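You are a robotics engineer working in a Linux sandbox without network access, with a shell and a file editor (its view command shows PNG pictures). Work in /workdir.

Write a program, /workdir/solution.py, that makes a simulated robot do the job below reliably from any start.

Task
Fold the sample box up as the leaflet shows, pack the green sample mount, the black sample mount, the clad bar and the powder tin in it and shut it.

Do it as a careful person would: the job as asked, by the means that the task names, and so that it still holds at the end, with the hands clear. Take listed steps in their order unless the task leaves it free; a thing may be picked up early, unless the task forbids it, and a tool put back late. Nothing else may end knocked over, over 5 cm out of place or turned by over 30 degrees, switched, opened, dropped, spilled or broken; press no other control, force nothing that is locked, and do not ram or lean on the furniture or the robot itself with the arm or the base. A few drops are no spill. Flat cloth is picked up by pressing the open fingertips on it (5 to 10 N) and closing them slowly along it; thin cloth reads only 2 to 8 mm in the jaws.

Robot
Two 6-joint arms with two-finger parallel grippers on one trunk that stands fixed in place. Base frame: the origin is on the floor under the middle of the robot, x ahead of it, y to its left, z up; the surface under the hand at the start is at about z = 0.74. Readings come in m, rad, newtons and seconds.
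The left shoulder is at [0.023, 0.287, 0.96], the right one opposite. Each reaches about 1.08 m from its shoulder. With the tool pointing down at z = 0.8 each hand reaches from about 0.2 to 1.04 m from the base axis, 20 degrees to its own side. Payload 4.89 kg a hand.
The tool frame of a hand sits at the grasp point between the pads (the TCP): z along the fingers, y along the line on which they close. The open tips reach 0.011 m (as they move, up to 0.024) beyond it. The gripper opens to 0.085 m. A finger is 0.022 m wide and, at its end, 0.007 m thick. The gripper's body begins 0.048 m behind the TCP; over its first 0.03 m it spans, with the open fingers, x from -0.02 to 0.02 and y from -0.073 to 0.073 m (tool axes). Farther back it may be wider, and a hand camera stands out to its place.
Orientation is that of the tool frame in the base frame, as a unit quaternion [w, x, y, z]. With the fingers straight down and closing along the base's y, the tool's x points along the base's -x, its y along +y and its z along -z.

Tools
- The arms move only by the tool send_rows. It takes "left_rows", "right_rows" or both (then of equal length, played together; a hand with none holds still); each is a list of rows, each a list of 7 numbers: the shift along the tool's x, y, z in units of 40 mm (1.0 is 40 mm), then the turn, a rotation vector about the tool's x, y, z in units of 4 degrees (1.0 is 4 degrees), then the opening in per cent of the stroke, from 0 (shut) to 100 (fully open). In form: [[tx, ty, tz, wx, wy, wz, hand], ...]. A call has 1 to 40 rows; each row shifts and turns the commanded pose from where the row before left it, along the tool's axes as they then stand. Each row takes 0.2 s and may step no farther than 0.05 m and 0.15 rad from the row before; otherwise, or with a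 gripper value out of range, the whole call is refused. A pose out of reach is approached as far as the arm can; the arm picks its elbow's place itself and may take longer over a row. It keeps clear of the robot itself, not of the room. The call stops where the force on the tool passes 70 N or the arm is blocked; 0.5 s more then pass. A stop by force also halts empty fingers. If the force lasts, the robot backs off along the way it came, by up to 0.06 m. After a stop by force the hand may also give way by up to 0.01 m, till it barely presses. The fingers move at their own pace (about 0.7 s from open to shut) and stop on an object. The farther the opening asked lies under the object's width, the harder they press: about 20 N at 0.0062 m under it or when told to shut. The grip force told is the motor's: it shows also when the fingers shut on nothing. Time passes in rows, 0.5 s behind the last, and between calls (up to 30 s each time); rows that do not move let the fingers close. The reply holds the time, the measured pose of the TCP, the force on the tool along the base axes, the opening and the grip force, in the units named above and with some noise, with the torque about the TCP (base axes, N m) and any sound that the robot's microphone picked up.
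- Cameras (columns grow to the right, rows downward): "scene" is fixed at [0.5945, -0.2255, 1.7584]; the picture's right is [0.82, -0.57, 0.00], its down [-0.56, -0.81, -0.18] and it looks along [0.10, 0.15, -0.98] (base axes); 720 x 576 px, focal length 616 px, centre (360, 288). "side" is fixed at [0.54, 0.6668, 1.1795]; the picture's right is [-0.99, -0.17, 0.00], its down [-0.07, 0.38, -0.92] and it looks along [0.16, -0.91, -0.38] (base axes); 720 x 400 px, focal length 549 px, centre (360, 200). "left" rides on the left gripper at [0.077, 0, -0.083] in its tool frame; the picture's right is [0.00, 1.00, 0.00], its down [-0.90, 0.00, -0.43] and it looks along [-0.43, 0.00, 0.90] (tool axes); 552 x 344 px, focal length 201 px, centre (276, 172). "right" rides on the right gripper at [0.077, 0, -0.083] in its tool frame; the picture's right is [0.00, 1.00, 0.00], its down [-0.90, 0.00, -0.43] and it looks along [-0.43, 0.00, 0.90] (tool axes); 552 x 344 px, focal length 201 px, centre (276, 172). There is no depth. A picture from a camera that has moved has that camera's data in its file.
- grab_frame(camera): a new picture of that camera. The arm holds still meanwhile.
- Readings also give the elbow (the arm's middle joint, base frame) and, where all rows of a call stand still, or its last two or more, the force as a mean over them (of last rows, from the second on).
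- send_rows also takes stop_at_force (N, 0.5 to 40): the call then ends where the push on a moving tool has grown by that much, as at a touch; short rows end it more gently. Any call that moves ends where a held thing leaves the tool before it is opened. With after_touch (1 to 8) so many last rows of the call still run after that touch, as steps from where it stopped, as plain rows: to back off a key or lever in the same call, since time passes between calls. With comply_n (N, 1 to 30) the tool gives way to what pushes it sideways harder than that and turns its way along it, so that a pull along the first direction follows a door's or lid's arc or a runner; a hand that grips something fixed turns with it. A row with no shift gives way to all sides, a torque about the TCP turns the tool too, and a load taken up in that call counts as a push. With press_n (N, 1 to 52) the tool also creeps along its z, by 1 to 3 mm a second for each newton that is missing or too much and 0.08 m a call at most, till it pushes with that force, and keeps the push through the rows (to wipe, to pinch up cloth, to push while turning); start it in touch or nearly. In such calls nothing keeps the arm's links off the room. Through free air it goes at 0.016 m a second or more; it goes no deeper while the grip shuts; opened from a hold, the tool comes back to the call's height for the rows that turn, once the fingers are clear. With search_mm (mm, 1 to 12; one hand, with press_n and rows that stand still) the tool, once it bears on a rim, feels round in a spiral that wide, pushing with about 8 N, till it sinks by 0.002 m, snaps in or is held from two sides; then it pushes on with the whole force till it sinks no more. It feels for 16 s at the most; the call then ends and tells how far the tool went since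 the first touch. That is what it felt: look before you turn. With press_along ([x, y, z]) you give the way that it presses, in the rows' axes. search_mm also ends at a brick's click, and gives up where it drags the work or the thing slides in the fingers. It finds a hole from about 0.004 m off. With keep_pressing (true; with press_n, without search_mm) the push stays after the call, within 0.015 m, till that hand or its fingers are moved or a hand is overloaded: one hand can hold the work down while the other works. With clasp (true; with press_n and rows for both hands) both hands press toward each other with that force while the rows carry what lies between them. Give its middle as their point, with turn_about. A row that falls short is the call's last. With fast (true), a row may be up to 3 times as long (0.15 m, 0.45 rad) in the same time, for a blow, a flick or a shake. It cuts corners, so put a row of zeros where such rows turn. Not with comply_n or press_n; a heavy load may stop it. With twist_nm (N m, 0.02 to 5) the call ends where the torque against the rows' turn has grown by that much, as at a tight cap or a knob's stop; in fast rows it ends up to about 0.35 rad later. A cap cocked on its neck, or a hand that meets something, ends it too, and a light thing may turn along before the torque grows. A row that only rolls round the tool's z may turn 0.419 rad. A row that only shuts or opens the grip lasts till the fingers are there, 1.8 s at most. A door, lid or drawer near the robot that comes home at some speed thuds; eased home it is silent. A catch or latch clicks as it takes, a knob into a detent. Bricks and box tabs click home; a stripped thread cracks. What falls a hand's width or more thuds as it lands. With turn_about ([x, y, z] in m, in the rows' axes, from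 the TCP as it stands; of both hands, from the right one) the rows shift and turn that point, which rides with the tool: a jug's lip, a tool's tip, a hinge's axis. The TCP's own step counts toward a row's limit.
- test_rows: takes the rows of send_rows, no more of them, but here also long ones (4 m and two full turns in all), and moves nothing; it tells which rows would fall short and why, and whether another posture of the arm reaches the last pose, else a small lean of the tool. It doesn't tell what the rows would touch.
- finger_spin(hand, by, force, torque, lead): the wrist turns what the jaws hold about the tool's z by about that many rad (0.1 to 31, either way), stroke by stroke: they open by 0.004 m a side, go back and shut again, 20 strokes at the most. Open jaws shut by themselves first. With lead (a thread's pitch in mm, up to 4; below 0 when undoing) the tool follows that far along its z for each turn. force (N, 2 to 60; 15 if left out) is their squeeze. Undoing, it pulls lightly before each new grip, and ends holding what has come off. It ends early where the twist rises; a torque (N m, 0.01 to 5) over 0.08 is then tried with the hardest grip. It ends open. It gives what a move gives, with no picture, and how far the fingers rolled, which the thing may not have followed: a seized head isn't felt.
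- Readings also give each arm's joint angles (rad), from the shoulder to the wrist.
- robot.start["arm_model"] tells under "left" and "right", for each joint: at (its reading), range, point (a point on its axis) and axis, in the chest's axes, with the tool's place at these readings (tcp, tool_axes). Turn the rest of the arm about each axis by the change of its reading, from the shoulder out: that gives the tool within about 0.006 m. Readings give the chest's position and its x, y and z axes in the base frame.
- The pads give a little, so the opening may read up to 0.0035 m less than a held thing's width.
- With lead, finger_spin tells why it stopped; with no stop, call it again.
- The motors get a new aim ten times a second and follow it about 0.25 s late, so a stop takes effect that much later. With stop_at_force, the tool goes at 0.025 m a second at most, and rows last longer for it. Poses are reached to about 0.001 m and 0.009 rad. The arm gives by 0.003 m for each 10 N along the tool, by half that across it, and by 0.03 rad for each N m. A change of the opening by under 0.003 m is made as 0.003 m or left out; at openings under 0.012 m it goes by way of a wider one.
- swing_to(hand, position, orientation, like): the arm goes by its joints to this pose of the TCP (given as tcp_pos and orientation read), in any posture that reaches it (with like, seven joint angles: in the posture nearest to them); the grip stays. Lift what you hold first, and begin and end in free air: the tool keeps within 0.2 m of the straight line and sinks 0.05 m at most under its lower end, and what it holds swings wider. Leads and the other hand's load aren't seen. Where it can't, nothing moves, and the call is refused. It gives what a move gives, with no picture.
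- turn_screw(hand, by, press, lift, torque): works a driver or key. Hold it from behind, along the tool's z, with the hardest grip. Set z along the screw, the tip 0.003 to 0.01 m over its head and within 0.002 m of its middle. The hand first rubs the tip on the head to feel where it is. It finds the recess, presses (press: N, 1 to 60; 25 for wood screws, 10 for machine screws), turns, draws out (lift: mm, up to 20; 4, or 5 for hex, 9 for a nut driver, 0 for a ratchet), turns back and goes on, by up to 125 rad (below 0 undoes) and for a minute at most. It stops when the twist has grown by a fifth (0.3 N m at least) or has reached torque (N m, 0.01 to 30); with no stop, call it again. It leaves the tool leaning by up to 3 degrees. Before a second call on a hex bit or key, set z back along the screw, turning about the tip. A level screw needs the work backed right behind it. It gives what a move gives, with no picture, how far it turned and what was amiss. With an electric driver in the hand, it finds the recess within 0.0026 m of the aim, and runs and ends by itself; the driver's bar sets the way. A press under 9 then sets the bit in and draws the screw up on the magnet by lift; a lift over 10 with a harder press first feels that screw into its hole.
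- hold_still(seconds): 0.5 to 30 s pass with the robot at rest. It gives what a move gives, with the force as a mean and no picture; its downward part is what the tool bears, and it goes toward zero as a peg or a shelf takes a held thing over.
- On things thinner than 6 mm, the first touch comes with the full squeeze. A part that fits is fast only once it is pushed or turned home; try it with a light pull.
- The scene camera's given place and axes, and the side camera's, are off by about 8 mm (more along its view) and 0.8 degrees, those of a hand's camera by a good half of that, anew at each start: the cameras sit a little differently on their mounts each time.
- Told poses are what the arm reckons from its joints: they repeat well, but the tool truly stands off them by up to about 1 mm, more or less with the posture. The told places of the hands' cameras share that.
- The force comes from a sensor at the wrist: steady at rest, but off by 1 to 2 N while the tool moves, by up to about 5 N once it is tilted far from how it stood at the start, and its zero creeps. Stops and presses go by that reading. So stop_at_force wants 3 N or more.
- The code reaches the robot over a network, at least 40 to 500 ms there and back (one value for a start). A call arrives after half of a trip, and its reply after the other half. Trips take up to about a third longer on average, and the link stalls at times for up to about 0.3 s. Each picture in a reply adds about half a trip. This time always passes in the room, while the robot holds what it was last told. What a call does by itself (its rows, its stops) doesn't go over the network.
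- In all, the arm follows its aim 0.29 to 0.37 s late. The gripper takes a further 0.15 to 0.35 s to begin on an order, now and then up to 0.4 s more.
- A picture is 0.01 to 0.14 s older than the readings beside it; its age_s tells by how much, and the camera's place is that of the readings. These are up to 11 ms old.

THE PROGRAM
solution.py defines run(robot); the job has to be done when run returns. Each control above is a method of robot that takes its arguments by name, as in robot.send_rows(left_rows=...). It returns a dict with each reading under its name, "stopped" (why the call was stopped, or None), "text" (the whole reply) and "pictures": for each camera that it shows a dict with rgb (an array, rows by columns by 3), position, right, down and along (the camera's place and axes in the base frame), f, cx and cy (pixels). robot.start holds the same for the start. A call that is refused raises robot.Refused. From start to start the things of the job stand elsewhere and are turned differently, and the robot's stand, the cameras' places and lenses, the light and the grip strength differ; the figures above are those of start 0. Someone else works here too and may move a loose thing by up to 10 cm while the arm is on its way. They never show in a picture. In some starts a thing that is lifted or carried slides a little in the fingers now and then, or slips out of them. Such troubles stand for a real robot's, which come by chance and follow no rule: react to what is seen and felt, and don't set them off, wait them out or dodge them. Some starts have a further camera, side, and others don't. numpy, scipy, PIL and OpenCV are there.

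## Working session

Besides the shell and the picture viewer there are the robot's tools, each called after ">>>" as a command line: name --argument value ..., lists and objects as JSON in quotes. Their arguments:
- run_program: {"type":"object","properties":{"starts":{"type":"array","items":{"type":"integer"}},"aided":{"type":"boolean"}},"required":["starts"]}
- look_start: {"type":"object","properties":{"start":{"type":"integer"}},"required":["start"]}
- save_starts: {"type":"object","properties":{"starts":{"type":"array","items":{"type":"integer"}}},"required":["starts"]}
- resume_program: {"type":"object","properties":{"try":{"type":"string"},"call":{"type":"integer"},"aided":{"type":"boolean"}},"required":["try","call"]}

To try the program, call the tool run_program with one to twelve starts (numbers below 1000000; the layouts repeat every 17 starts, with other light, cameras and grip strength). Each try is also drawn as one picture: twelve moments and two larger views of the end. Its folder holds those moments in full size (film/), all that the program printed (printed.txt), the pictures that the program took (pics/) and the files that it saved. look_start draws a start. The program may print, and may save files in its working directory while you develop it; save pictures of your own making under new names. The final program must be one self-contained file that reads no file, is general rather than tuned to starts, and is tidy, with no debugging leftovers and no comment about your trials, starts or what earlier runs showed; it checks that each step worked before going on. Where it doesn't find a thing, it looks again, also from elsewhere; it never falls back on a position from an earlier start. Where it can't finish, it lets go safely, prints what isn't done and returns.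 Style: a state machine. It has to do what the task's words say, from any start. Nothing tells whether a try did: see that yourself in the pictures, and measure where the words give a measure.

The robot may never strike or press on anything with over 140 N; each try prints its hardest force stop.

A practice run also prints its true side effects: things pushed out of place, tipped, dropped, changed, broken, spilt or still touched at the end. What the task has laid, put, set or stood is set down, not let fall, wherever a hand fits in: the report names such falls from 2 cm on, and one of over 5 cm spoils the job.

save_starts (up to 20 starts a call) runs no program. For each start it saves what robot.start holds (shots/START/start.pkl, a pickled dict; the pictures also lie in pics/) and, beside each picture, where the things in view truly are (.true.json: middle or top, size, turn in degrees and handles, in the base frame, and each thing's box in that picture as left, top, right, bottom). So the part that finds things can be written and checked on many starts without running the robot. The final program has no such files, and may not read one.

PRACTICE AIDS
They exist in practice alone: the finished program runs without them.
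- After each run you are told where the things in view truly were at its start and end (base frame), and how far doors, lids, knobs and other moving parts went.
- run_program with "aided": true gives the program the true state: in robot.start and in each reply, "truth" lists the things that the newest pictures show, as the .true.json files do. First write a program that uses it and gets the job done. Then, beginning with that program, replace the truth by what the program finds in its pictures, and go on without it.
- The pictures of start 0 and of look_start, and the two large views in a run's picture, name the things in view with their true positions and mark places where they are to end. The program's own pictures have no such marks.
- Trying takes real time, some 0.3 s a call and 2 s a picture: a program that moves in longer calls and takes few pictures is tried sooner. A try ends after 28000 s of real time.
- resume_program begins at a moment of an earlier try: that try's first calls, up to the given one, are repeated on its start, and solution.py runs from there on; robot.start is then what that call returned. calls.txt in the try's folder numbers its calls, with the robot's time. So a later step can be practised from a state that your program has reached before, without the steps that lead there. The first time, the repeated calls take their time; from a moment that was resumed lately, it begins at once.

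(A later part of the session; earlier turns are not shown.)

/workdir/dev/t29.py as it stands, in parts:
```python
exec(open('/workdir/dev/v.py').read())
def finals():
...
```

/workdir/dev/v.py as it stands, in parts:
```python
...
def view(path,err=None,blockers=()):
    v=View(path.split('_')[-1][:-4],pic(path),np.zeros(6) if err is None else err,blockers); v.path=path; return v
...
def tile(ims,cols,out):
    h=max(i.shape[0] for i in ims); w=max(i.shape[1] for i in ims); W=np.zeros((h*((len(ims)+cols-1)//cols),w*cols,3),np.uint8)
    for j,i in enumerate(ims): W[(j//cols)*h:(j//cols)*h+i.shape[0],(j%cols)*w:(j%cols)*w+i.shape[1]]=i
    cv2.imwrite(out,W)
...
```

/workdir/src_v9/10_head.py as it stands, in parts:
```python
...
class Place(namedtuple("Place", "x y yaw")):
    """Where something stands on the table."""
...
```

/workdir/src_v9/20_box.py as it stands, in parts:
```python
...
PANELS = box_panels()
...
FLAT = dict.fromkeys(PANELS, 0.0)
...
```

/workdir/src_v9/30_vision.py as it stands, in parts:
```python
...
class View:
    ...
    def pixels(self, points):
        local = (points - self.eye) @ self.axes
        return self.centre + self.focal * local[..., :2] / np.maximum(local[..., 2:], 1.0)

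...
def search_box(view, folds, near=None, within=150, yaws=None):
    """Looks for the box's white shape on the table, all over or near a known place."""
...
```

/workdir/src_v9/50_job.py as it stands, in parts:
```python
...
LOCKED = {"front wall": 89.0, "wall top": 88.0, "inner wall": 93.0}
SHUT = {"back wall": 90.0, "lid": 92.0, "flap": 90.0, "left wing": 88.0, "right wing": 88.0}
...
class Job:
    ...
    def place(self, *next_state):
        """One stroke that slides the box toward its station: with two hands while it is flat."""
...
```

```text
truly, at the start (base frame, m): sample box middle [0.664, -0.183, 0.741], turned -120.0 degrees; green sample mount middle [0.681, 0.133, 0.75], turned 155.0 degrees; sample box inside top [0.665, -0.184, 0.743], turned -120.0 degrees; black sample mount middle [0.72, 0.017, 0.75], turned 121.0 degrees; clad bar middle [0.635, -0.487, 0.749], turned 34.0 degrees; powder tin middle [0.598, -0.376, 0.752], turned 55.0 degrees; sample box left front ear middle [0.634, -0.039, 0.741], turned to 0.0 degrees (shut 90.0, open 0.0); sample box left side middle [0.719, -0.087, 0.741], turned to 0.0 degrees (shut 90.0, open 0.0); sample box inner wall middle [0.54, -0.113, 0.741], turned to 0.0 degrees (shut 90.0, open 0.0); sample box wall top middle [0.56, -0.124, 0.741], turned to 0.0 degrees (shut 90.0, open 0.0); sample box right side middle [0.609, -0.28, 0.741], turned to 0.0 degrees (shut 90.0, open 0.0); sample box front wall middle [0.58, -0.136, 0.741], turned to -0.0 degrees (shut 90.0, open 0.0); sample box right front ear middle [0.524, -0.232, 0.741], turned to 0.0 degrees (shut 90.0, open 0.0); outer cone middle [0.73, 0.315, 0.876], turned -90.0 degrees; sample box right back ear middle [0.692, -0.327, 0.741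], turned to 0.0 degrees (shut 90.0, open 0.0); union nut middle [0.73, 0.315, 0.839], turned -90.0 degrees
truly, at the end (base frame, m): sample box middle [0.596, -0.142, 0.741], turned -87.0 degrees; green sample mount middle [0.57, -0.11, 0.753], turned 154.0 degrees; sample box inside top [0.598, -0.142, 0.743], turned -87.0 degrees; black sample mount middle [0.624, -0.107, 0.753], turned 124.0 degrees; clad bar middle [0.63, -0.177, 0.752], turned 93.0 degrees; powder tin middle [0.574, -0.176, 0.755], turned 57.0 degrees; sample box right front ear middle [0.526, -0.213, 0.761], turned to 89.5 degrees (shut 90.0, open 0.0); sample box wall top middle [0.523, -0.145, 0.78], turned to 90.0 degrees (shut 90.0, open 0.0); sample box front wall middle [0.519, -0.145, 0.761], turned to 89.2 degrees (shut 90.0, open 0.0); sample box inner wall middle [0.527, -0.145, 0.761], turned to 88.9 degrees (shut 90.0, open 0.0); sample box lid flap middle [0.532, -0.145, 0.758], turned to 96.5 degrees (shut 90.0, open 0.0); sample box right side middle [0.6, -0.234, 0.761], turned to 89.3 degrees (shut 90.0, open 0.0); sample box right lid wing middle [0.603, -0.229, 0.762], turned to 87.1 degrees (shut 90.0, open 0.0); sample box left front ear middle [0.52, -0.078, 0.761], turned to 89.5 degrees (shut 90.0, open 0.0); sample box lid middle [0.601, -0.142, 0.777], turned to 92.1 degrees (shut 90.0, open 0.0); outer cone middle [0.73, 0.315, 0.876], turned -90.0 degrees
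truly, parts that move: sample box left front ear turns from 90 (shut) to 0 (open) degrees: 0 at the start, -42.9 to 151.7 on the way, 89.5 at the end; sample box left side turns from 90 (shut) to 0 (open) degrees: 0 at the start, -0.1 to 150 on the way, 89.4 at the end; sample box inner wall turns from 90 (shut) to 0 (open) degrees: 0 at the start, -0.7 to 109.4 on the way, 88.9 at the end; sample box wall top turns from 90 (shut) to 0 (open) degrees: 0 at the start, -0.6 to 98.4 on the way, 90 at the end; sample box right side turns from 90 (shut) to 0 (open) degrees: 0 at the start, -0.1 to 149.2 on the way, 89.3 at the end; sample box front wall turns from 90 (shut) to 0 (open) degrees: -0 at the start, -0 to 90.8 on the way, 89.2 at the end; sample box right front ear turns from 90 (shut) to 0 (open) degrees: 0 at the start, -40 to 151.9 on the way, 89.5 at the end; sample box right back ear turns from 90 (shut) to 0 (open) degrees: 0 at the start, -39.9 to 152.4 on the way, 90 at the end
The box is folded, packed and shut.

start 180: the program ran to its end; ended at 1145 s after 470 calls; force stops 0; side effects: none; picture: runs/065_start180/film.png
truly, at the start (base frame, m): sample box middle [0.613, -0.225, 0.742], turned -64.0 degrees; green sample mount middle [0.466, -0.064, 0.75], turned 173.0 degrees; sample box inside top [0.615, -0.225, 0.743], turned -64.0 degrees; black sample mount middle [0.576, -0.031, 0.75], turned -170.0 degrees; clad bar middle [0.467, -0.442, 0.749], turned 25.0 degrees; powder tin middle [0.61, -0.454, 0.752], turned 139.0 degrees; outer cone middle [0.63, 0.215, 0.876], turned -90.0 degrees; union nut middle [0.63, 0.215, 0.839], turned -90.0 degrees; scrap tray middle [0.71, 0.06, 0.752], turned -90.0 degrees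; sample box left back ear middle [0.65, -0.084, 0.742], turned to 0.0 degrees (shut 90.0, open 0.0); sample box left lid wing middle [0.739, -0.051, 0.741], turned to 0.0 degrees (shut 90.0, open 0.0); sample box left side middle [0.564, -0.126, 0.742], turned to -0.0 degrees (shut 90.0, open 0.0); sample box right front ear middle [0.574, -0.368, 0.742], turned to -0.0 degrees (shut 90.0, open 0.0); sample box lid middle [0.781, -0.143, 0.741], turned to 0.1 degrees (shut 90.0, open 0.0); sample box back wall middle [0.7, -0.183, 0.742], turned to -0.1 degrees (shut 90.0, open 0.0); head leaflet middle [0.919, 0.215, 0.873], turned -90.0 degrees
truly, at the end (base frame, m): sample box middle [0.517, -0.182, 0.741], turned -83.0 degrees; green sample mount middle [0.486, -0.153, 0.753], turned 180.0 degrees; sample box inside top [0.518, -0.182, 0.743], turned -83.0 degrees; black sample mount middle [0.54, -0.145, 0.753], turned -162.0 degrees; clad bar middle [0.553, -0.213, 0.752], turned 97.0 degrees; powder tin middle [0.497, -0.218, 0.755], turned 156.0 degrees; sample box right front ear middle [0.452, -0.258, 0.761], turned to 89.5 degrees (shut 90.0, open 0.0); sample box wall top middle [0.444, -0.192, 0.78], turned to 90.6 degrees (shut 90.0, open 0.0); sample box front wall middle [0.44, -0.192, 0.761], turned to 89.2 degrees (shut 90.0, open 0.0); sample box inner wall middle [0.447, -0.191, 0.761], turned to 88.4 degrees (shut 90.0, open 0.0); sample box lid flap middle [0.453, -0.19, 0.76], turned to 98.6 degrees (shut 90.0, open 0.0); sample box right side middle [0.528, -0.273, 0.761], turned to 89.5 degrees (shut 90.0, open 0.0); sample box right lid wing middle [0.53, -0.269, 0.763], turned to 87.1 degrees (shut 90.0, open 0.0); sample box lid middle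 [0.521, -0.182, 0.778], turned to 91.5 degrees (shut 90.0, open 0.0); sample box left front ear middle [0.435, -0.125, 0.761], turned to 89.5 degrees (shut 90.0, open 0.0); burnt lens middle [0.6, 0.355, 0.748], turned -90.0 degrees
truly, parts that move: sample box left back ear turns from 90 (shut) to 0 (open) degrees: 0 at the start, -44 to 154.2 on the way, 90 at the end; sample box left lid wing turns from 90 (shut) to 0 (open) degrees: 0 at the start, 0 to 123.6 on the way, 87.1 at the end; sample box left side turns from 90 (shut) to 0 (open) degrees: -0 at the start, -0.1 to 150.1 on the way, 89.5 at the end; sample box right front ear turns from 90 (shut) to 0 (open) degrees: -0 at the start, -46.5 to 151.8 on the way, 89.5 at the end; sample box lid turns from 90 (shut) to 0 (open) degrees: 0.1 at the start, -0.3 to 91.5 on the way, 91.5 at the end; sample box back wall turns from 90 (shut) to 0 (open) degrees: -0.1 at the start, -0.3 to 87.9 on the way, 87.9 at the end; sample box inner wall turns from 90 (shut) to 0 (open) degrees: 0 at the start, -0.2 to 109.1 on the way, 88.4 at the end; sample box wall top turns from 90 (shut) to 0 (open) degrees: 0 at the start, -0.4 to 98.5 on the way, 90.6 at the end
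pack powder tin: the powder tin slipped out of the fingers
The box is folded, packed and shut.

start 181: the program ran to its end; ended at 1141 s after 509 calls; force stops 0; side effects: none; picture: runs/065_start181/film.png
truly, at the start (base frame, m): sample box middle [0.579, -0.287, 0.742], turned -104.0 degrees; green sample mount middle [0.566, -0.004, 0.75], turned 153.0 degrees; sample box inside top [0.58, -0.288, 0.743], turned -104.0 degrees; black sample mount middle [0.468, -0.082, 0.75], turned -112.0 degrees; clad bar middle [0.634, -0.481, 0.749], turned -104.0 degrees; powder tin middle [0.769, -0.435, 0.755], turned -49.0 degrees; outer cone middle [0.63, 0.215, 0.876], turned -90.0 degrees; sample box right front ear middle [0.457, -0.37, 0.741], turned to 0.0 degrees (shut 90.0, open 0.0); sample box left front ear middle [0.512, -0.156, 0.742], turned to -0.0 degrees (shut 90.0, open 0.0); sample box left side middle [0.606, -0.18, 0.742], turned to -0.0 degrees (shut 90.0, open 0.0); union nut middle [0.63, 0.215, 0.839], turned -90.0 degrees; scrap tray middle [0.71, 0.06, 0.752], turned -90.0 degrees; sample box right side middle [0.551, -0.395, 0.741], turned to 0.0 degrees (shut 90.0, open 0.0); sample box wall top middle [0.463, -0.258, 0.742], turned to 0.0 degrees (shut 90.0, open 0.0); sample box inner wall middle [0.441, -0.252, 0.742], turned to 0.0 degrees (shut 90.0, open 0.0); sample box front wall middle [0.485, -0.263, 0.742], turned to 0.0 degrees (shut 90.0, open 0.0)
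truly, at the end (base frame, m): sample box middle [0.514, -0.18, 0.741], turned -86.0 degrees; green sample mount middle [0.485, -0.148, 0.753], turned 157.0 degrees; sample box inside top [0.516, -0.18, 0.743], turned -86.0 degrees; black sample mount middle [0.54, -0.145, 0.753], turned -108.0 degrees; clad bar middle [0.549, -0.212, 0.752], turned -86.0 degrees; powder tin middle [0.493, -0.214, 0.755], turned -46.0 degrees; sample box right front ear middle [0.446, -0.252, 0.761], turned to 89.5 degrees (shut 90.0, open 0.0); sample box wall top middle [0.441, -0.185, 0.78], turned to 90.8 degrees (shut 90.0, open 0.0); sample box front wall middle [0.438, -0.185, 0.761], turned to 89.2 degrees (shut 90.0, open 0.0); sample box inner wall middle [0.445, -0.185, 0.761], turned to 88.2 degrees (shut 90.0, open 0.0); sample box lid flap middle [0.451, -0.184, 0.759], turned to 98.5 degrees (shut 90.0, open 0.0); sample box right side middle [0.521, -0.271, 0.761], turned to 89.5 degrees (shut 90.0, open 0.0); sample box right lid wing middle [0.523, -0.267, 0.763], turned to 87.1 degrees (shut 90.0, open 0.0); sample box lid middle [0.519, -0.179, 0.777], turned to 91.9 degrees (shut 90.0, open 0.0); sample box left front ear middle [0.437, -0.117, 0.761], turned to 89.5 degrees (shut 90.0, open 0.0); burnt lens middle [0.6, 0.355, 0.748], turned -90.0 degrees
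truly, parts that move: sample box right front ear turns from 90 (shut) to 0 (open) degrees: 0 at the start, -48.3 to 153 on the way, 89.5 at the end; sample box left front ear turns from 90 (shut) to 0 (open) degrees: -0 at the start, -45.1 to 153.4 on the way, 89.5 at the end; sample box left side turns from 90 (shut) to 0 (open) degrees: -0 at the start, -0.1 to 150.5 on the way, 89.4 at the end; sample box right side turns from 90 (shut) to 0 (open) degrees: 0 at the start, -0.1 to 151.4 on the way, 89.5 at the end; sample box wall top turns from 90 (shut) to 0 (open) degrees: 0 at the start, -0.5 to 98.5 on the way, 90.8 at the end; sample box inner wall turns from 90 (shut) to 0 (open) degrees: 0 at the start, -0.3 to 109.2 on the way, 88.2 at the end; sample box front wall turns from 90 (shut) to 0 (open) degrees: 0 at the start, 0 to 90.8 on the way, 89.2 at the end; sample box right back ear turns from 90 (shut) to 0 (open) degrees: 0 at the start, -48.2 to 154.2 on the way, 90.1 at the end
The box is folded, packed and shut.
```

```bash
cd /workdir && ls runs/065_start170/film | head -20; python3 - <<'E'
exec(open('/workdir/dev/v.py').read())
ims=[]
for s in range(170,182):
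    d=f'/workdir/runs/065_start{s}/pics'
    fs=sorted(glob.glob(d+'/*.png'),key=lambda f:int(os.path.basename(f).split('_')[0]))
    sc=[f for f in fs if 'scene' in f]; l=[f for f in fs if 'right' in f][-1]
    v=view(sc[-1]); place=search_box(v,{**FLAT,**SHUT,**LOCKED,'left side':90,'right side':90,**{k:90 for k in PANELS if 'ear' in k}},Place(570,-160,5),120,[5])
    c=v.pixels(place.origin+20*Z).astype(int)
    cr=lambda f:cv2.resize(cv2.imread(f)[c[1]-90:c[1]+90,c[0]-100:c[0]+100],None,fx=1.3,fy=1.3,interpolation=cv2.INTER_CUBIC)
    im=np.hstack([cr(sc[-3]),cr(sc[-1])]); cv2.putText(im,str(s),(5,18),0,0.6,(0,255,255),2); ims.append(im)
tile(ims,3,'/workdir/dev/o.png')
E
```

```text
00_0s.png
01_72s.png
02_117s.png
03_218s.png
04_341s.png
05_456s.png
06_518s.png
07_601s.png
08_730s.png
09_870s.png
10_886s.png
11_968s.png
```

View /workdir/dev/o.png

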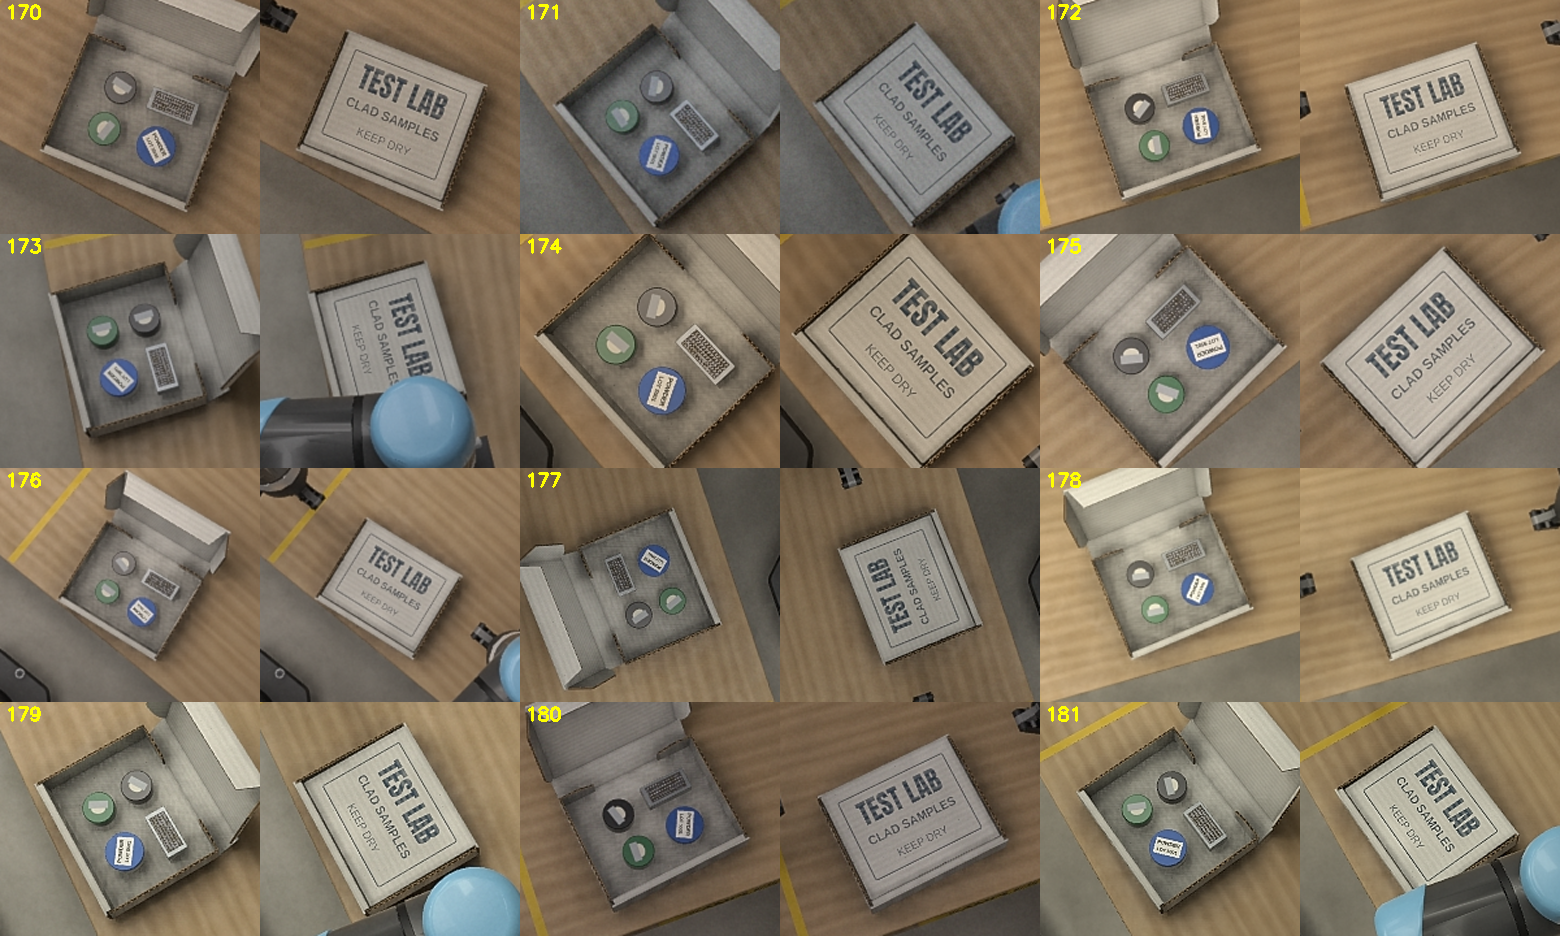

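>>> run_program --starts '[182,183,184,185,186,189,190,191,202,213,216,218]'

```text
start 182: the program ran to its end; ended at 997 s after 443 calls; force stops 0; side effects: none; picture: runs/066_start182/film.png
truly, at the start (base frame, m): sample box middle [0.562, -0.19, 0.741], turned -65.0 degrees; green sample mount middle [0.535, 0.058, 0.75], turned -35.0 degrees; sample box inside top [0.563, -0.189, 0.743], turned -65.0 degrees; black sample mount middle [0.605, 0.087, 0.75], turned -111.0 degrees; clad bar middle [0.659, -0.488, 0.749], turned -155.0 degrees; powder tin middle [0.581, -0.407, 0.752], turned 88.0 degrees; sample box right front ear middle [0.521, -0.332, 0.741], turned to 0.0 degrees (shut 90.0, open 0.0); sample box right side middle [0.609, -0.29, 0.741], turned to 0.0 degrees (shut 90.0, open 0.0); outer cone middle [0.63, 0.265, 0.876], turned -90.0 degrees; sample box inner wall middle [0.434, -0.25, 0.741], turned to 0.0 degrees (shut 90.0, open 0.0); sample box wall top middle [0.454, -0.241, 0.741], turned to -0.0 degrees (shut 90.0, open 0.0); sample box front wall middle [0.475, -0.231, 0.741], turned to -0.0 degrees (shut 90.0, open 0.0); sample box left back ear middle [0.601, -0.049, 0.741], turned to 0.0 degrees (shut 90.0, open 0.0); union nut middle [0.63, 0.265, 0.839], turned -90.0 degrees; sample box left side middle [0.514, -0.089, 0.741], turned to 0.0 degrees (shut 90.0, open 0.0); sample box left lid wing middle [0.69, -0.017, 0.741], turned to 0.0 degrees (shut 90.0, open 0.0)
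truly, at the end (base frame, m): sample box middle [0.517, -0.148, 0.741], turned -83.0 degrees; green sample mount middle [0.488, -0.118, 0.753], turned -28.0 degrees; sample box inside top [0.519, -0.147, 0.743], turned -83.0 degrees; black sample mount middle [0.541, -0.112, 0.753], turned -103.0 degrees; clad bar middle [0.553, -0.18, 0.752], turned -83.0 degrees; powder tin middle [0.498, -0.183, 0.755], turned 95.0 degrees; sample box right front ear middle [0.453, -0.223, 0.761], turned to 89.5 degrees (shut 90.0, open 0.0); sample box wall top middle [0.444, -0.156, 0.78], turned to 90.7 degrees (shut 90.0, open 0.0); sample box front wall middle [0.441, -0.157, 0.761], turned to 89.2 degrees (shut 90.0, open 0.0); sample box inner wall middle [0.448, -0.156, 0.761], turned to 88.3 degrees (shut 90.0, open 0.0); sample box right side middle [0.529, -0.239, 0.761], turned to 89.5 degrees (shut 90.0, open 0.0); sample box lid flap middle [0.454, -0.155, 0.759], turned to 96.3 degrees (shut 90.0, open 0.0); sample box right lid wing middle [0.531, -0.234, 0.763], turned to 87.1 degrees (shut 90.0, open 0.0); outer cone middle [0.63, 0.265, 0.876], turned -90.0 degrees; union nut middle [0.63, 0.265, 0.839], turned -90.0 degrees; burnt lens middle [0.6, 0.405, 0.748], turned -90.0 degrees
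truly, parts that move: sample box right front ear turns from 90 (shut) to 0 (open) degrees: 0 at the start, -44.2 to 152.7 on the way, 89.5 at the end; sample box right side turns from 90 (shut) to 0 (open) degrees: 0 at the start, -0.1 to 150.3 on the way, 89.5 at the end; sample box inner wall turns from 90 (shut) to 0 (open) degrees: 0 at the start, -0.6 to 109.6 on the way, 88.3 at the end; sample box wall top turns from 90 (shut) to 0 (open) degrees: -0 at the start, -0.5 to 98.4 on the way, 90.7 at the end; sample box front wall turns from 90 (shut) to 0 (open) degrees: -0 at the start, -0 to 90.7 on the way, 89.2 at the end; sample box left back ear turns from 90 (shut) to 0 (open) degrees: 0 at the start, -37.4 to 155.7 on the way, 90.1 at the end; sample box left side turns from 90 (shut) to 0 (open) degrees: 0 at the start, -0.1 to 148.6 on the way, 89.3 at the end; sample box left lid wing turns from 90 (shut) to 0 (open) degrees: 0 at the start, 0 to 123.4 on the way, 87.1 at the end
The box is folded, packed and shut.

start 183: the program ran to its end; ended at 1108 s after 485 calls; force stops 0; side effects: none; picture: runs/066_start183/film.png
truly, at the start (base frame, m): sample box middle [0.713, -0.14, 0.741], turned -87.0 degrees; green sample mount middle [0.618, 0.032, 0.75], turned 40.0 degrees; sample box inside top [0.714, -0.14, 0.743], turned -87.0 degrees; black sample mount middle [0.835, 0.038, 0.75], turned -58.0 degrees; clad bar middle [0.58, -0.363, 0.749], turned 102.0 degrees; powder tin middle [0.741, -0.411, 0.752], turned 127.0 degrees; outer cone middle [0.73, 0.315, 0.876], turned -90.0 degrees; union nut middle [0.73, 0.315, 0.839], turned -90.0 degrees; scrap tray middle [0.81, 0.16, 0.752], turned -90.0 degrees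; sample box left front ear middle [0.61, -0.034, 0.741], turned to 0.0 degrees (shut 90.0, open 0.0); sample box right front ear middle [0.621, -0.256, 0.741], turned to 0.0 degrees (shut 90.0, open 0.0); sample box left side middle [0.708, -0.029, 0.741], turned to 0.0 degrees (shut 90.0, open 0.0); sample box right side middle [0.718, -0.251, 0.741], turned to 0.0 degrees (shut 90.0, open 0.0); sample box left back ear middle [0.803, -0.025, 0.741], turned to 0.0 degrees (shut 90.0, open 0.0); sample box inner wall middle [0.571, -0.147, 0.741], turned to 0.0 degrees (shut 90.0, open 0.0); sample box wall top middle [0.594, -0.146, 0.741], turned to 0.0 degrees (shut 90.0, open 0.0)
truly, at the end (base frame, m): sample box middle [0.59, -0.145, 0.741], turned -84.0 degrees; green sample mount middle [0.561, -0.114, 0.753], turned 46.0 degrees; sample box inside top [0.592, -0.145, 0.743], turned -84.0 degrees; black sample mount middle [0.616, -0.109, 0.753], turned -52.0 degrees; clad bar middle [0.626, -0.175, 0.752], turned 96.0 degrees; powder tin middle [0.572, -0.179, 0.755], turned 129.0 degrees; sample box right front ear middle [0.524, -0.22, 0.761], turned to 89.5 degrees (shut 90.0, open 0.0); sample box wall top middle [0.517, -0.152, 0.78], turned to 89.3 degrees (shut 90.0, open 0.0); sample box front wall middle [0.514, -0.153, 0.761], turned to 89.2 degrees (shut 90.0, open 0.0); sample box inner wall middle [0.521, -0.152, 0.761], turned to 89.7 degrees (shut 90.0, open 0.0); sample box lid flap middle [0.527, -0.152, 0.76], turned to 98.3 degrees (shut 90.0, open 0.0); sample box right side middle [0.599, -0.237, 0.761], turned to 89.4 degrees (shut 90.0, open 0.0); sample box right lid wing middle [0.601, -0.232, 0.763], turned to 87.1 degrees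 (shut 90.0, open 0.0); sample box left front ear middle [0.511, -0.085, 0.761], turned to 89.5 degrees (shut 90.0, open 0.0); sample box lid middle [0.595, -0.145, 0.778], turned to 91.4 degrees (shut 90.0, open 0.0); outer cone middle [0.73, 0.315, 0.876], turned -90.0 degrees
truly, parts that move: sample box left front ear turns from 90 (shut) to 0 (open) degrees: 0 at the start, -34.1 to 156.8 on the way, 89.5 at the end; sample box right front ear turns from 90 (shut) to 0 (open) degrees: 0 at the start, -45.5 to 154.3 on the way, 89.5 at the end; sample box left side turns from 90 (shut) to 0 (open) degrees: 0 at the start, -0.1 to 147.9 on the way, 89.1 at the end; sample box right side turns from 90 (shut) to 0 (open) degrees: 0 at the start, -0.1 to 150.7 on the way, 89.4 at the end; sample box left back ear turns from 90 (shut) to 0 (open) degrees: 0 at the start, -34.1 to 154.8 on the way, 90 at the end; sample box inner wall turns from 90 (shut) to 0 (open) degrees: 0 at the start, -0.5 to 109.6 on the way, 89.7 at the end; sample box wall top turns from 90 (shut) to 0 (open) degrees: 0 at the start, -0.5 to 98.5 on the way, 89.3 at the end; sample box back wall turns from 90 (shut) to 0 (open) degrees: -0 at the start, -0.3 to 90.6 on the way, 90.6 at the end
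pack powder tin: the powder tin slipped out of the fingers
The box is folded, packed and shut.

start 184: the program ran to its end; ended at 1246 s after 518 calls; force stops 0; side effects: none; picture: runs/066_start184/film.png
truly, at the start (base frame, m): sample box middle [0.666, -0.234, 0.741], turned -119.0 degrees; green sample mount middle [0.661, 0.084, 0.75], turned 90.0 degrees; sample box inside top [0.667, -0.235, 0.743], turned -119.0 degrees; black sample mount middle [0.604, -0.013, 0.75], turned 51.0 degrees; clad bar middle [0.574, -0.554, 0.749], turned -12.0 degrees; powder tin middle [0.663, -0.428, 0.752], turned -103.0 degrees; outer cone middle [0.68, 0.265, 0.876], turned -90.0 degrees; sample box right side middle [0.611, -0.331, 0.741], turned to 0.0 degrees (shut 90.0, open 0.0); sample box right front ear middle [0.527, -0.283, 0.741], turned to 0.0 degrees (shut 90.0, open 0.0); union nut middle [0.68, 0.265, 0.839], turned -90.0 degrees; sample box right back ear middle [0.695, -0.378, 0.741], turned to 0.0 degrees (shut 90.0, open 0.0); sample box left front ear middle [0.635, -0.09, 0.741], turned to 0.0 degrees (shut 90.0, open 0.0); sample box inner wall middle [0.542, -0.165, 0.741], turned to 0.0 degrees (shut 90.0, open 0.0); scrap tray middle [0.76, 0.11, 0.752], turned -90.0 degrees; sample box wall top middle [0.562, -0.176, 0.741], turned to 0.0 degrees (shut 90.0, open 0.0); sample box front wall middle [0.582, -0.187, 0.741], turned to -0.0 degrees (shut 90.0, open 0.0)
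truly, at the end (base frame, m): sample box middle [0.567, -0.142, 0.741], turned -85.0 degrees; green sample mount middle [0.538, -0.11, 0.753], turned 94.0 degrees; sample box inside top [0.568, -0.142, 0.743], turned -85.0 degrees; black sample mount middle [0.593, -0.106, 0.753], turned 56.0 degrees; clad bar middle [0.601, -0.171, 0.752], turned -85.0 degrees; powder tin middle [0.547, -0.176, 0.755], turned -97.0 degrees; sample box right front ear middle [0.499, -0.215, 0.761], turned to 89.5 degrees (shut 90.0, open 0.0); sample box wall top middle [0.493, -0.148, 0.781], turned to 89.0 degrees (shut 90.0, open 0.0); sample box front wall middle [0.49, -0.148, 0.761], turned to 89.2 degrees (shut 90.0, open 0.0); sample box inner wall middle [0.497, -0.148, 0.761], turned to 89.9 degrees (shut 90.0, open 0.0); sample box lid flap middle [0.501, -0.148, 0.759], turned to 88.6 degrees (shut 90.0, open 0.0); sample box right side middle [0.574, -0.234, 0.761], turned to 89.2 degrees (shut 90.0, open 0.0); sample box right lid wing middle [0.576, -0.23, 0.763], turned to 87.1 degrees (shut 90.0, open 0.0); outer cone middle [0.68, 0.265, 0.876], turned -90.0 degrees; union nut middle [0.68, 0.265, 0.839], turned -90.0 degrees; burnt lens middle [0.65, 0.405, 0.748], turned -90.0 degrees
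truly, parts that move: sample box right side turns from 90 (shut) to 0 (open) degrees: 0 at the start, -0.1 to 150 on the way, 89.2 at the end; sample box right front ear turns from 90 (shut) to 0 (open) degrees: 0 at the start, -43 to 153.7 on the way, 89.5 at the end; sample box right back ear turns from 90 (shut) to 0 (open) degrees: 0 at the start, -43 to 152 on the way, 89.9 at the end; sample box left front ear turns from 90 (shut) to 0 (open) degrees: 0 at the start, -38.2 to 155.2 on the way, 89.5 at the end; sample box inner wall turns from 90 (shut) to 0 (open) degrees: 0 at the start, -0.7 to 109.1 on the way, 89.9 at the end; sample box wall top turns from 90 (shut) to 0 (open) degrees: 0 at the start, -0.6 to 98.2 on the way, 89 at the end; sample box front wall turns from 90 (shut) to 0 (open) degrees: -0 at the start, -0 to 90.7 on the way, 89.2 at the end; sample box back wall turns from 90 (shut) to 0 (open) degrees: -0 at the start, -0.3 to 86.7 on the way, 86.7 at the end
pack powder tin: the powder tin is not between the fingers
pack powder tin: the powder tin slipped out of the fingers
The box is folded, packed and shut.

start 185: the program ran to its end; ended at 1198 s after 572 calls; force stops 1, the hardest at 70 N; side effects: none; picture: runs/066_start185/film.png
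truly, at the start (base frame, m): sample box middle [0.731, -0.256, 0.741], turned -82.0 degrees; green sample mount middle [0.647, -0.032, 0.75], turned 92.0 degrees; sample box inside top [0.733, -0.256, 0.743], turned -82.0 degrees; black sample mount middle [0.864, -0.048, 0.75], turned -61.0 degrees; clad bar middle [0.974, -0.405, 0.749], turned -41.0 degrees; powder tin middle [0.588, -0.436, 0.752], turned 143.0 degrees; outer cone middle [0.78, 0.265, 0.876], turned -90.0 degrees; union nut middle [0.78, 0.265, 0.839], turned -90.0 degrees; scrap tray middle [0.86, 0.11, 0.752], turned -90.0 degrees; sample box right front ear middle [0.649, -0.379, 0.741], turned to 0.0 degrees (shut 90.0, open 0.0); sample box left side middle [0.716, -0.146, 0.741], turned to 0.0 degrees (shut 90.0, open 0.0); sample box left front ear middle [0.62, -0.159, 0.741], turned to 0.0 degrees (shut 90.0, open 0.0); sample box inner wall middle [0.591, -0.275, 0.741], turned to 0.0 degrees (shut 90.0, open 0.0); sample box left back ear middle [0.811, -0.134, 0.741], turned to 0.0 degrees (shut 90.0, open 0.0); burnt lens middle [0.75, 0.405, 0.748], turned -90.0 degrees; sample box wall top middle [0.613, -0.272, 0.741], turned to 0.0 degrees (shut 90.0, open 0.0)
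truly, at the end (base frame, m): sample box middle [0.642, -0.145, 0.741], turned -87.0 degrees; green sample mount middle [0.614, -0.114, 0.753], turned 141.0 degrees; sample box inside top [0.644, -0.145, 0.743], turned -87.0 degrees; black sample mount middle [0.669, -0.112, 0.753], turned -57.0 degrees; clad bar middle [0.676, -0.175, 0.752], turned -86.0 degrees; powder tin middle [0.62, -0.178, 0.755], turned 147.0 degrees; sample box right front ear middle [0.573, -0.217, 0.761], turned to 89.5 degrees (shut 90.0, open 0.0); sample box wall top middle [0.569, -0.149, 0.78], turned to 89.5 degrees (shut 90.0, open 0.0); sample box front wall middle [0.566, -0.15, 0.761], turned to 89.2 degrees (shut 90.0, open 0.0); sample box inner wall middle [0.573, -0.149, 0.761], turned to 89.4 degrees (shut 90.0, open 0.0); sample box lid flap middle [0.579, -0.149, 0.758], turned to 100.4 degrees (shut 90.0, open 0.0); sample box right side middle [0.648, -0.237, 0.761], turned to 89.5 degrees (shut 90.0, open 0.0); sample box right lid wing middle [0.65, -0.232, 0.762], turned to 87.1 degrees (shut 90.0, open 0.0); sample box left front ear middle [0.565, -0.082, 0.761], turned to 89.5 degrees (shut 90.0, open 0.0)
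truly, parts that move: sample box right front ear turns from 90 (shut) to 0 (open) degrees: 0 at the start, -42.4 to 150.7 on the way, 89.5 at the end; sample box left side turns from 90 (shut) to 0 (open) degrees: 0 at the start, -0.2 to 148.3 on the way, 89.4 at the end; sample box left front ear turns from 90 (shut) to 0 (open) degrees: 0 at the start, -36.1 to 151.4 on the way, 89.5 at the end; sample box inner wall turns from 90 (shut) to 0 (open) degrees: 0 at the start, -0.6 to 109.3 on the way, 89.4 at the end; sample box left back ear turns from 90 (shut) to 0 (open) degrees: 0 at the start, -36.1 to 156.1 on the way, 90.2 at the end; sample box wall top turns from 90 (shut) to 0 (open) degrees: 0 at the start, -0.4 to 98.3 on the way, 89.5 at the end; sample box front wall turns from 90 (shut) to 0 (open) degrees: -0 at the start, -0 to 90.7 on the way, 89.2 at the end; sample box right side turns from 90 (shut) to 0 (open) degrees: 0 at the start, -0.1 to 149.9 on the way, 89.5 at the end
turn_ears left: stopped in row 17 (right hand): the force on the tool passed its limit at 70 N (the readings are from after the stop); the commanded pose is now the measured one
pack green sample mount: the green sample mount is not between the fingers
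The box is folded, packed and shut.

start 186: the program ran to its end; ended at 1031 s after 460 calls; force stops 0; side effects: none; picture: runs/066_start186/film.png
truly, at the start (base frame, m): sample box middle [0.736, -0.145, 0.742], turned -63.0 degrees; green sample mount middle [0.562, 0.043, 0.75], turned -142.0 degrees; sample box inside top [0.737, -0.144, 0.743], turned -63.0 degrees; black sample mount middle [0.679, 0.062, 0.75], turned 71.0 degrees; clad bar middle [0.722, -0.374, 0.749], turned -3.0 degrees; powder tin middle [0.616, -0.359, 0.752], turned 1.0 degrees; sample box inner wall middle [0.609, -0.208, 0.742], turned to 0.0 degrees (shut 90.0, open 0.0); sample box wall top middle [0.63, -0.198, 0.742], turned to 0.0 degrees (shut 90.0, open 0.0); outer cone middle [0.73, 0.315, 0.876], turned -90.0 degrees; sample box front wall middle [0.65, -0.188, 0.742], turned to -0.0 degrees (shut 90.0, open 0.0); sample box right front ear middle [0.699, -0.288, 0.742], turned to -0.0 degrees (shut 90.0, open 0.0); union nut middle [0.73, 0.315, 0.839], turned -90.0 degrees; sample box left side middle [0.686, -0.045, 0.742], turned to -0.0 degrees (shut 90.0, open 0.0); sample box left front ear middle [0.599, -0.09, 0.742], turned to -0.0 degrees (shut 90.0, open 0.0); sample box left back ear middle [0.771, -0.003, 0.742], turned to 0.0 degrees (shut 90.0, open 0.0); scrap tray middle [0.81, 0.16, 0.752], turned -90.0 degrees
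truly, at the end (base frame, m): sample box middle [0.598, -0.146, 0.741], turned -84.0 degrees; green sample mount middle [0.57, -0.115, 0.753], turned -136.0 degrees; sample box inside top [0.6, -0.146, 0.743], turned -84.0 degrees; black sample mount middle [0.624, -0.109, 0.753], turned 77.0 degrees; clad bar middle [0.633, -0.176, 0.752], turned -84.0 degrees; powder tin middle [0.578, -0.181, 0.755], turned 6.0 degrees; sample box right front ear middle [0.532, -0.221, 0.761], turned to 89.5 degrees (shut 90.0, open 0.0); sample box wall top middle [0.525, -0.154, 0.78], turned to 89.4 degrees (shut 90.0, open 0.0); sample box front wall middle [0.522, -0.154, 0.761], turned to 89.2 degrees (shut 90.0, open 0.0); sample box inner wall middle [0.529, -0.153, 0.761], turned to 89.5 degrees (shut 90.0, open 0.0); sample box lid flap middle [0.535, -0.153, 0.758], turned to 96.7 degrees (shut 90.0, open 0.0); sample box right side middle [0.608, -0.237, 0.761], turned to 89.3 degrees (shut 90.0, open 0.0); sample box right lid wing middle [0.61, -0.233, 0.762], turned to 87.1 degrees (shut 90.0, open 0.0); sample box left front ear middle [0.518, -0.086, 0.761], turned to 89.5 degrees (shut 90.0, open 0.0); sample box lid middle [0.603, -0.146, 0.777], turned to 92.2 degrees (shut 90.0, open 0.0); outer cone middle [0.73, 0.315, 0.876], turned -90.0 degrees
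truly, parts that move: sample box inner wall turns from 90 (shut) to 0 (open) degrees: 0 at the start, -0.5 to 109.1 on the way, 89.5 at the end; sample box wall top turns from 90 (shut) to 0 (open) degrees: 0 at the start, -0.5 to 98.3 on the way, 89.4 at the end; sample box front wall turns from 90 (shut) to 0 (open) degrees: -0 at the start, -0 to 90.7 on the way, 89.2 at the end; sample box right front ear turns from 90 (shut) to 0 (open) degrees: -0 at the start, -44.6 to 153 on the way, 89.5 at the end; sample box left side turns from 90 (shut) to 0 (open) degrees: -0 at the start, -0.1 to 149.7 on the way, 89.3 at the end; sample box left front ear turns from 90 (shut) to 0 (open) degrees: -0 at the start, -41.6 to 154.8 on the way, 89.5 at the end; sample box left back ear turns from 90 (shut) to 0 (open) degrees: 0 at the start, -41.6 to 154.6 on the way, 89.9 at the end; sample box right side turns from 90 (shut) to 0 (open) degrees: -0 at the start, -0.1 to 150.4 on the way, 89.3 at the end
The box is folded, packed and shut.

start 189: the program ran to its end; ended at 1154 s after 518 calls; force stops 0; side effects: none; picture: runs/066_start189/film.png
truly, at the start (base frame, m): sample box middle [0.758, -0.214, 0.741], turned -112.0 degrees; green sample mount middle [0.767, 0.147, 0.75], turned 20.0 degrees; sample box inside top [0.759, -0.214, 0.743], turned -112.0 degrees; black sample mount middle [0.692, -0.015, 0.75], turned -55.0 degrees; clad bar middle [0.674, -0.387, 0.749], turned -23.0 degrees; powder tin middle [0.852, -0.468, 0.752], turned -11.0 degrees; sample box right side middle [0.715, -0.316, 0.741], turned to 0.0 degrees (shut 90.0, open 0.0); sample box right front ear middle [0.625, -0.279, 0.741], turned to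 0.0 degrees (shut 90.0, open 0.0); sample box right back ear middle [0.804, -0.352, 0.741], turned to 0.0 degrees (shut 90.0, open 0.0); outer cone middle [0.78, 0.265, 0.876], turned -90.0 degrees; union nut middle [0.78, 0.265, 0.839], turned -90.0 degrees; sample box front wall middle [0.669, -0.177, 0.741], turned to -0.0 degrees (shut 90.0, open 0.0); sample box wall top middle [0.647, -0.168, 0.741], turned to 0.0 degrees (shut 90.0, open 0.0); sample box right lid wing middle [0.894, -0.38, 0.741], turned to 0.0 degrees (shut 90.0, open 0.0); sample box inner wall middle [0.627, -0.16, 0.741], turned to 0.0 degrees (shut 90.0, open 0.0); sample box left front ear middle [0.71, -0.074, 0.741], turned to 0.0 degrees (shut 90.0, open 0.0)
truly, at the end (base frame, m): sample box middle [0.642, -0.143, 0.741], turned -87.0 degrees; green sample mount middle [0.615, -0.111, 0.753], turned -6.0 degrees; sample box inside top [0.643, -0.143, 0.743], turned -87.0 degrees; black sample mount middle [0.669, -0.108, 0.753], turned -52.0 degrees; clad bar middle [0.676, -0.172, 0.752], turned -86.0 degrees; powder tin middle [0.621, -0.176, 0.755], turned -8.0 degrees; sample box right front ear middle [0.572, -0.214, 0.761], turned to 89.5 degrees (shut 90.0, open 0.0); sample box wall top middle [0.568, -0.147, 0.78], turned to 91.1 degrees (shut 90.0, open 0.0); sample box front wall middle [0.565, -0.147, 0.761], turned to 89.2 degrees (shut 90.0, open 0.0); sample box inner wall middle [0.572, -0.147, 0.761], turned to 87.9 degrees (shut 90.0, open 0.0); sample box lid flap middle [0.578, -0.147, 0.759], turned to 98.4 degrees (shut 90.0, open 0.0); sample box right side middle [0.647, -0.234, 0.761], turned to 89.4 degrees (shut 90.0, open 0.0); sample box right lid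 wing middle [0.65, -0.23, 0.763], turned to 87.1 degrees (shut 90.0, open 0.0); sample box left front ear middle [0.565, -0.08, 0.761], turned to 89.5 degrees (shut 90.0, open 0.0)
truly, parts that move: sample box right side turns from 90 (shut) to 0 (open) degrees: 0 at the start, -0.1 to 149.3 on the way, 89.4 at the end; sample box right front ear turns from 90 (shut) to 0 (open) degrees: 0 at the start, -40.2 to 152.1 on the way, 89.5 at the end; sample box right back ear turns from 90 (shut) to 0 (open) degrees: 0 at the start, -40.1 to 152.2 on the way, 90 at the end; sample box front wall turns from 90 (shut) to 0 (open) degrees: -0 at the start, -0 to 90.7 on the way, 89.2 at the end; sample box wall top turns from 90 (shut) to 0 (open) degrees: 0 at the start, -0.4 to 98.3 on the way, 91.1 at the end; sample box right lid wing turns from 90 (shut) to 0 (open) degrees: 0 at the start, 0 to 123.9 on the way, 87.1 at the end; sample box inner wall turns from 90 (shut) to 0 (open) degrees: 0 at the start, -0.5 to 109.4 on the way, 87.9 at the end; sample box left front ear turns from 90 (shut) to 0 (open) degrees: 0 at the start, -39.9 to 154.5 on the way, 89.5 at the end
The box is folded, packed and shut.

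start 190: the program ran to its end; ended at 1328 s after 534 calls; force stops 0; side effects: none; picture: runs/066_start190/film.png
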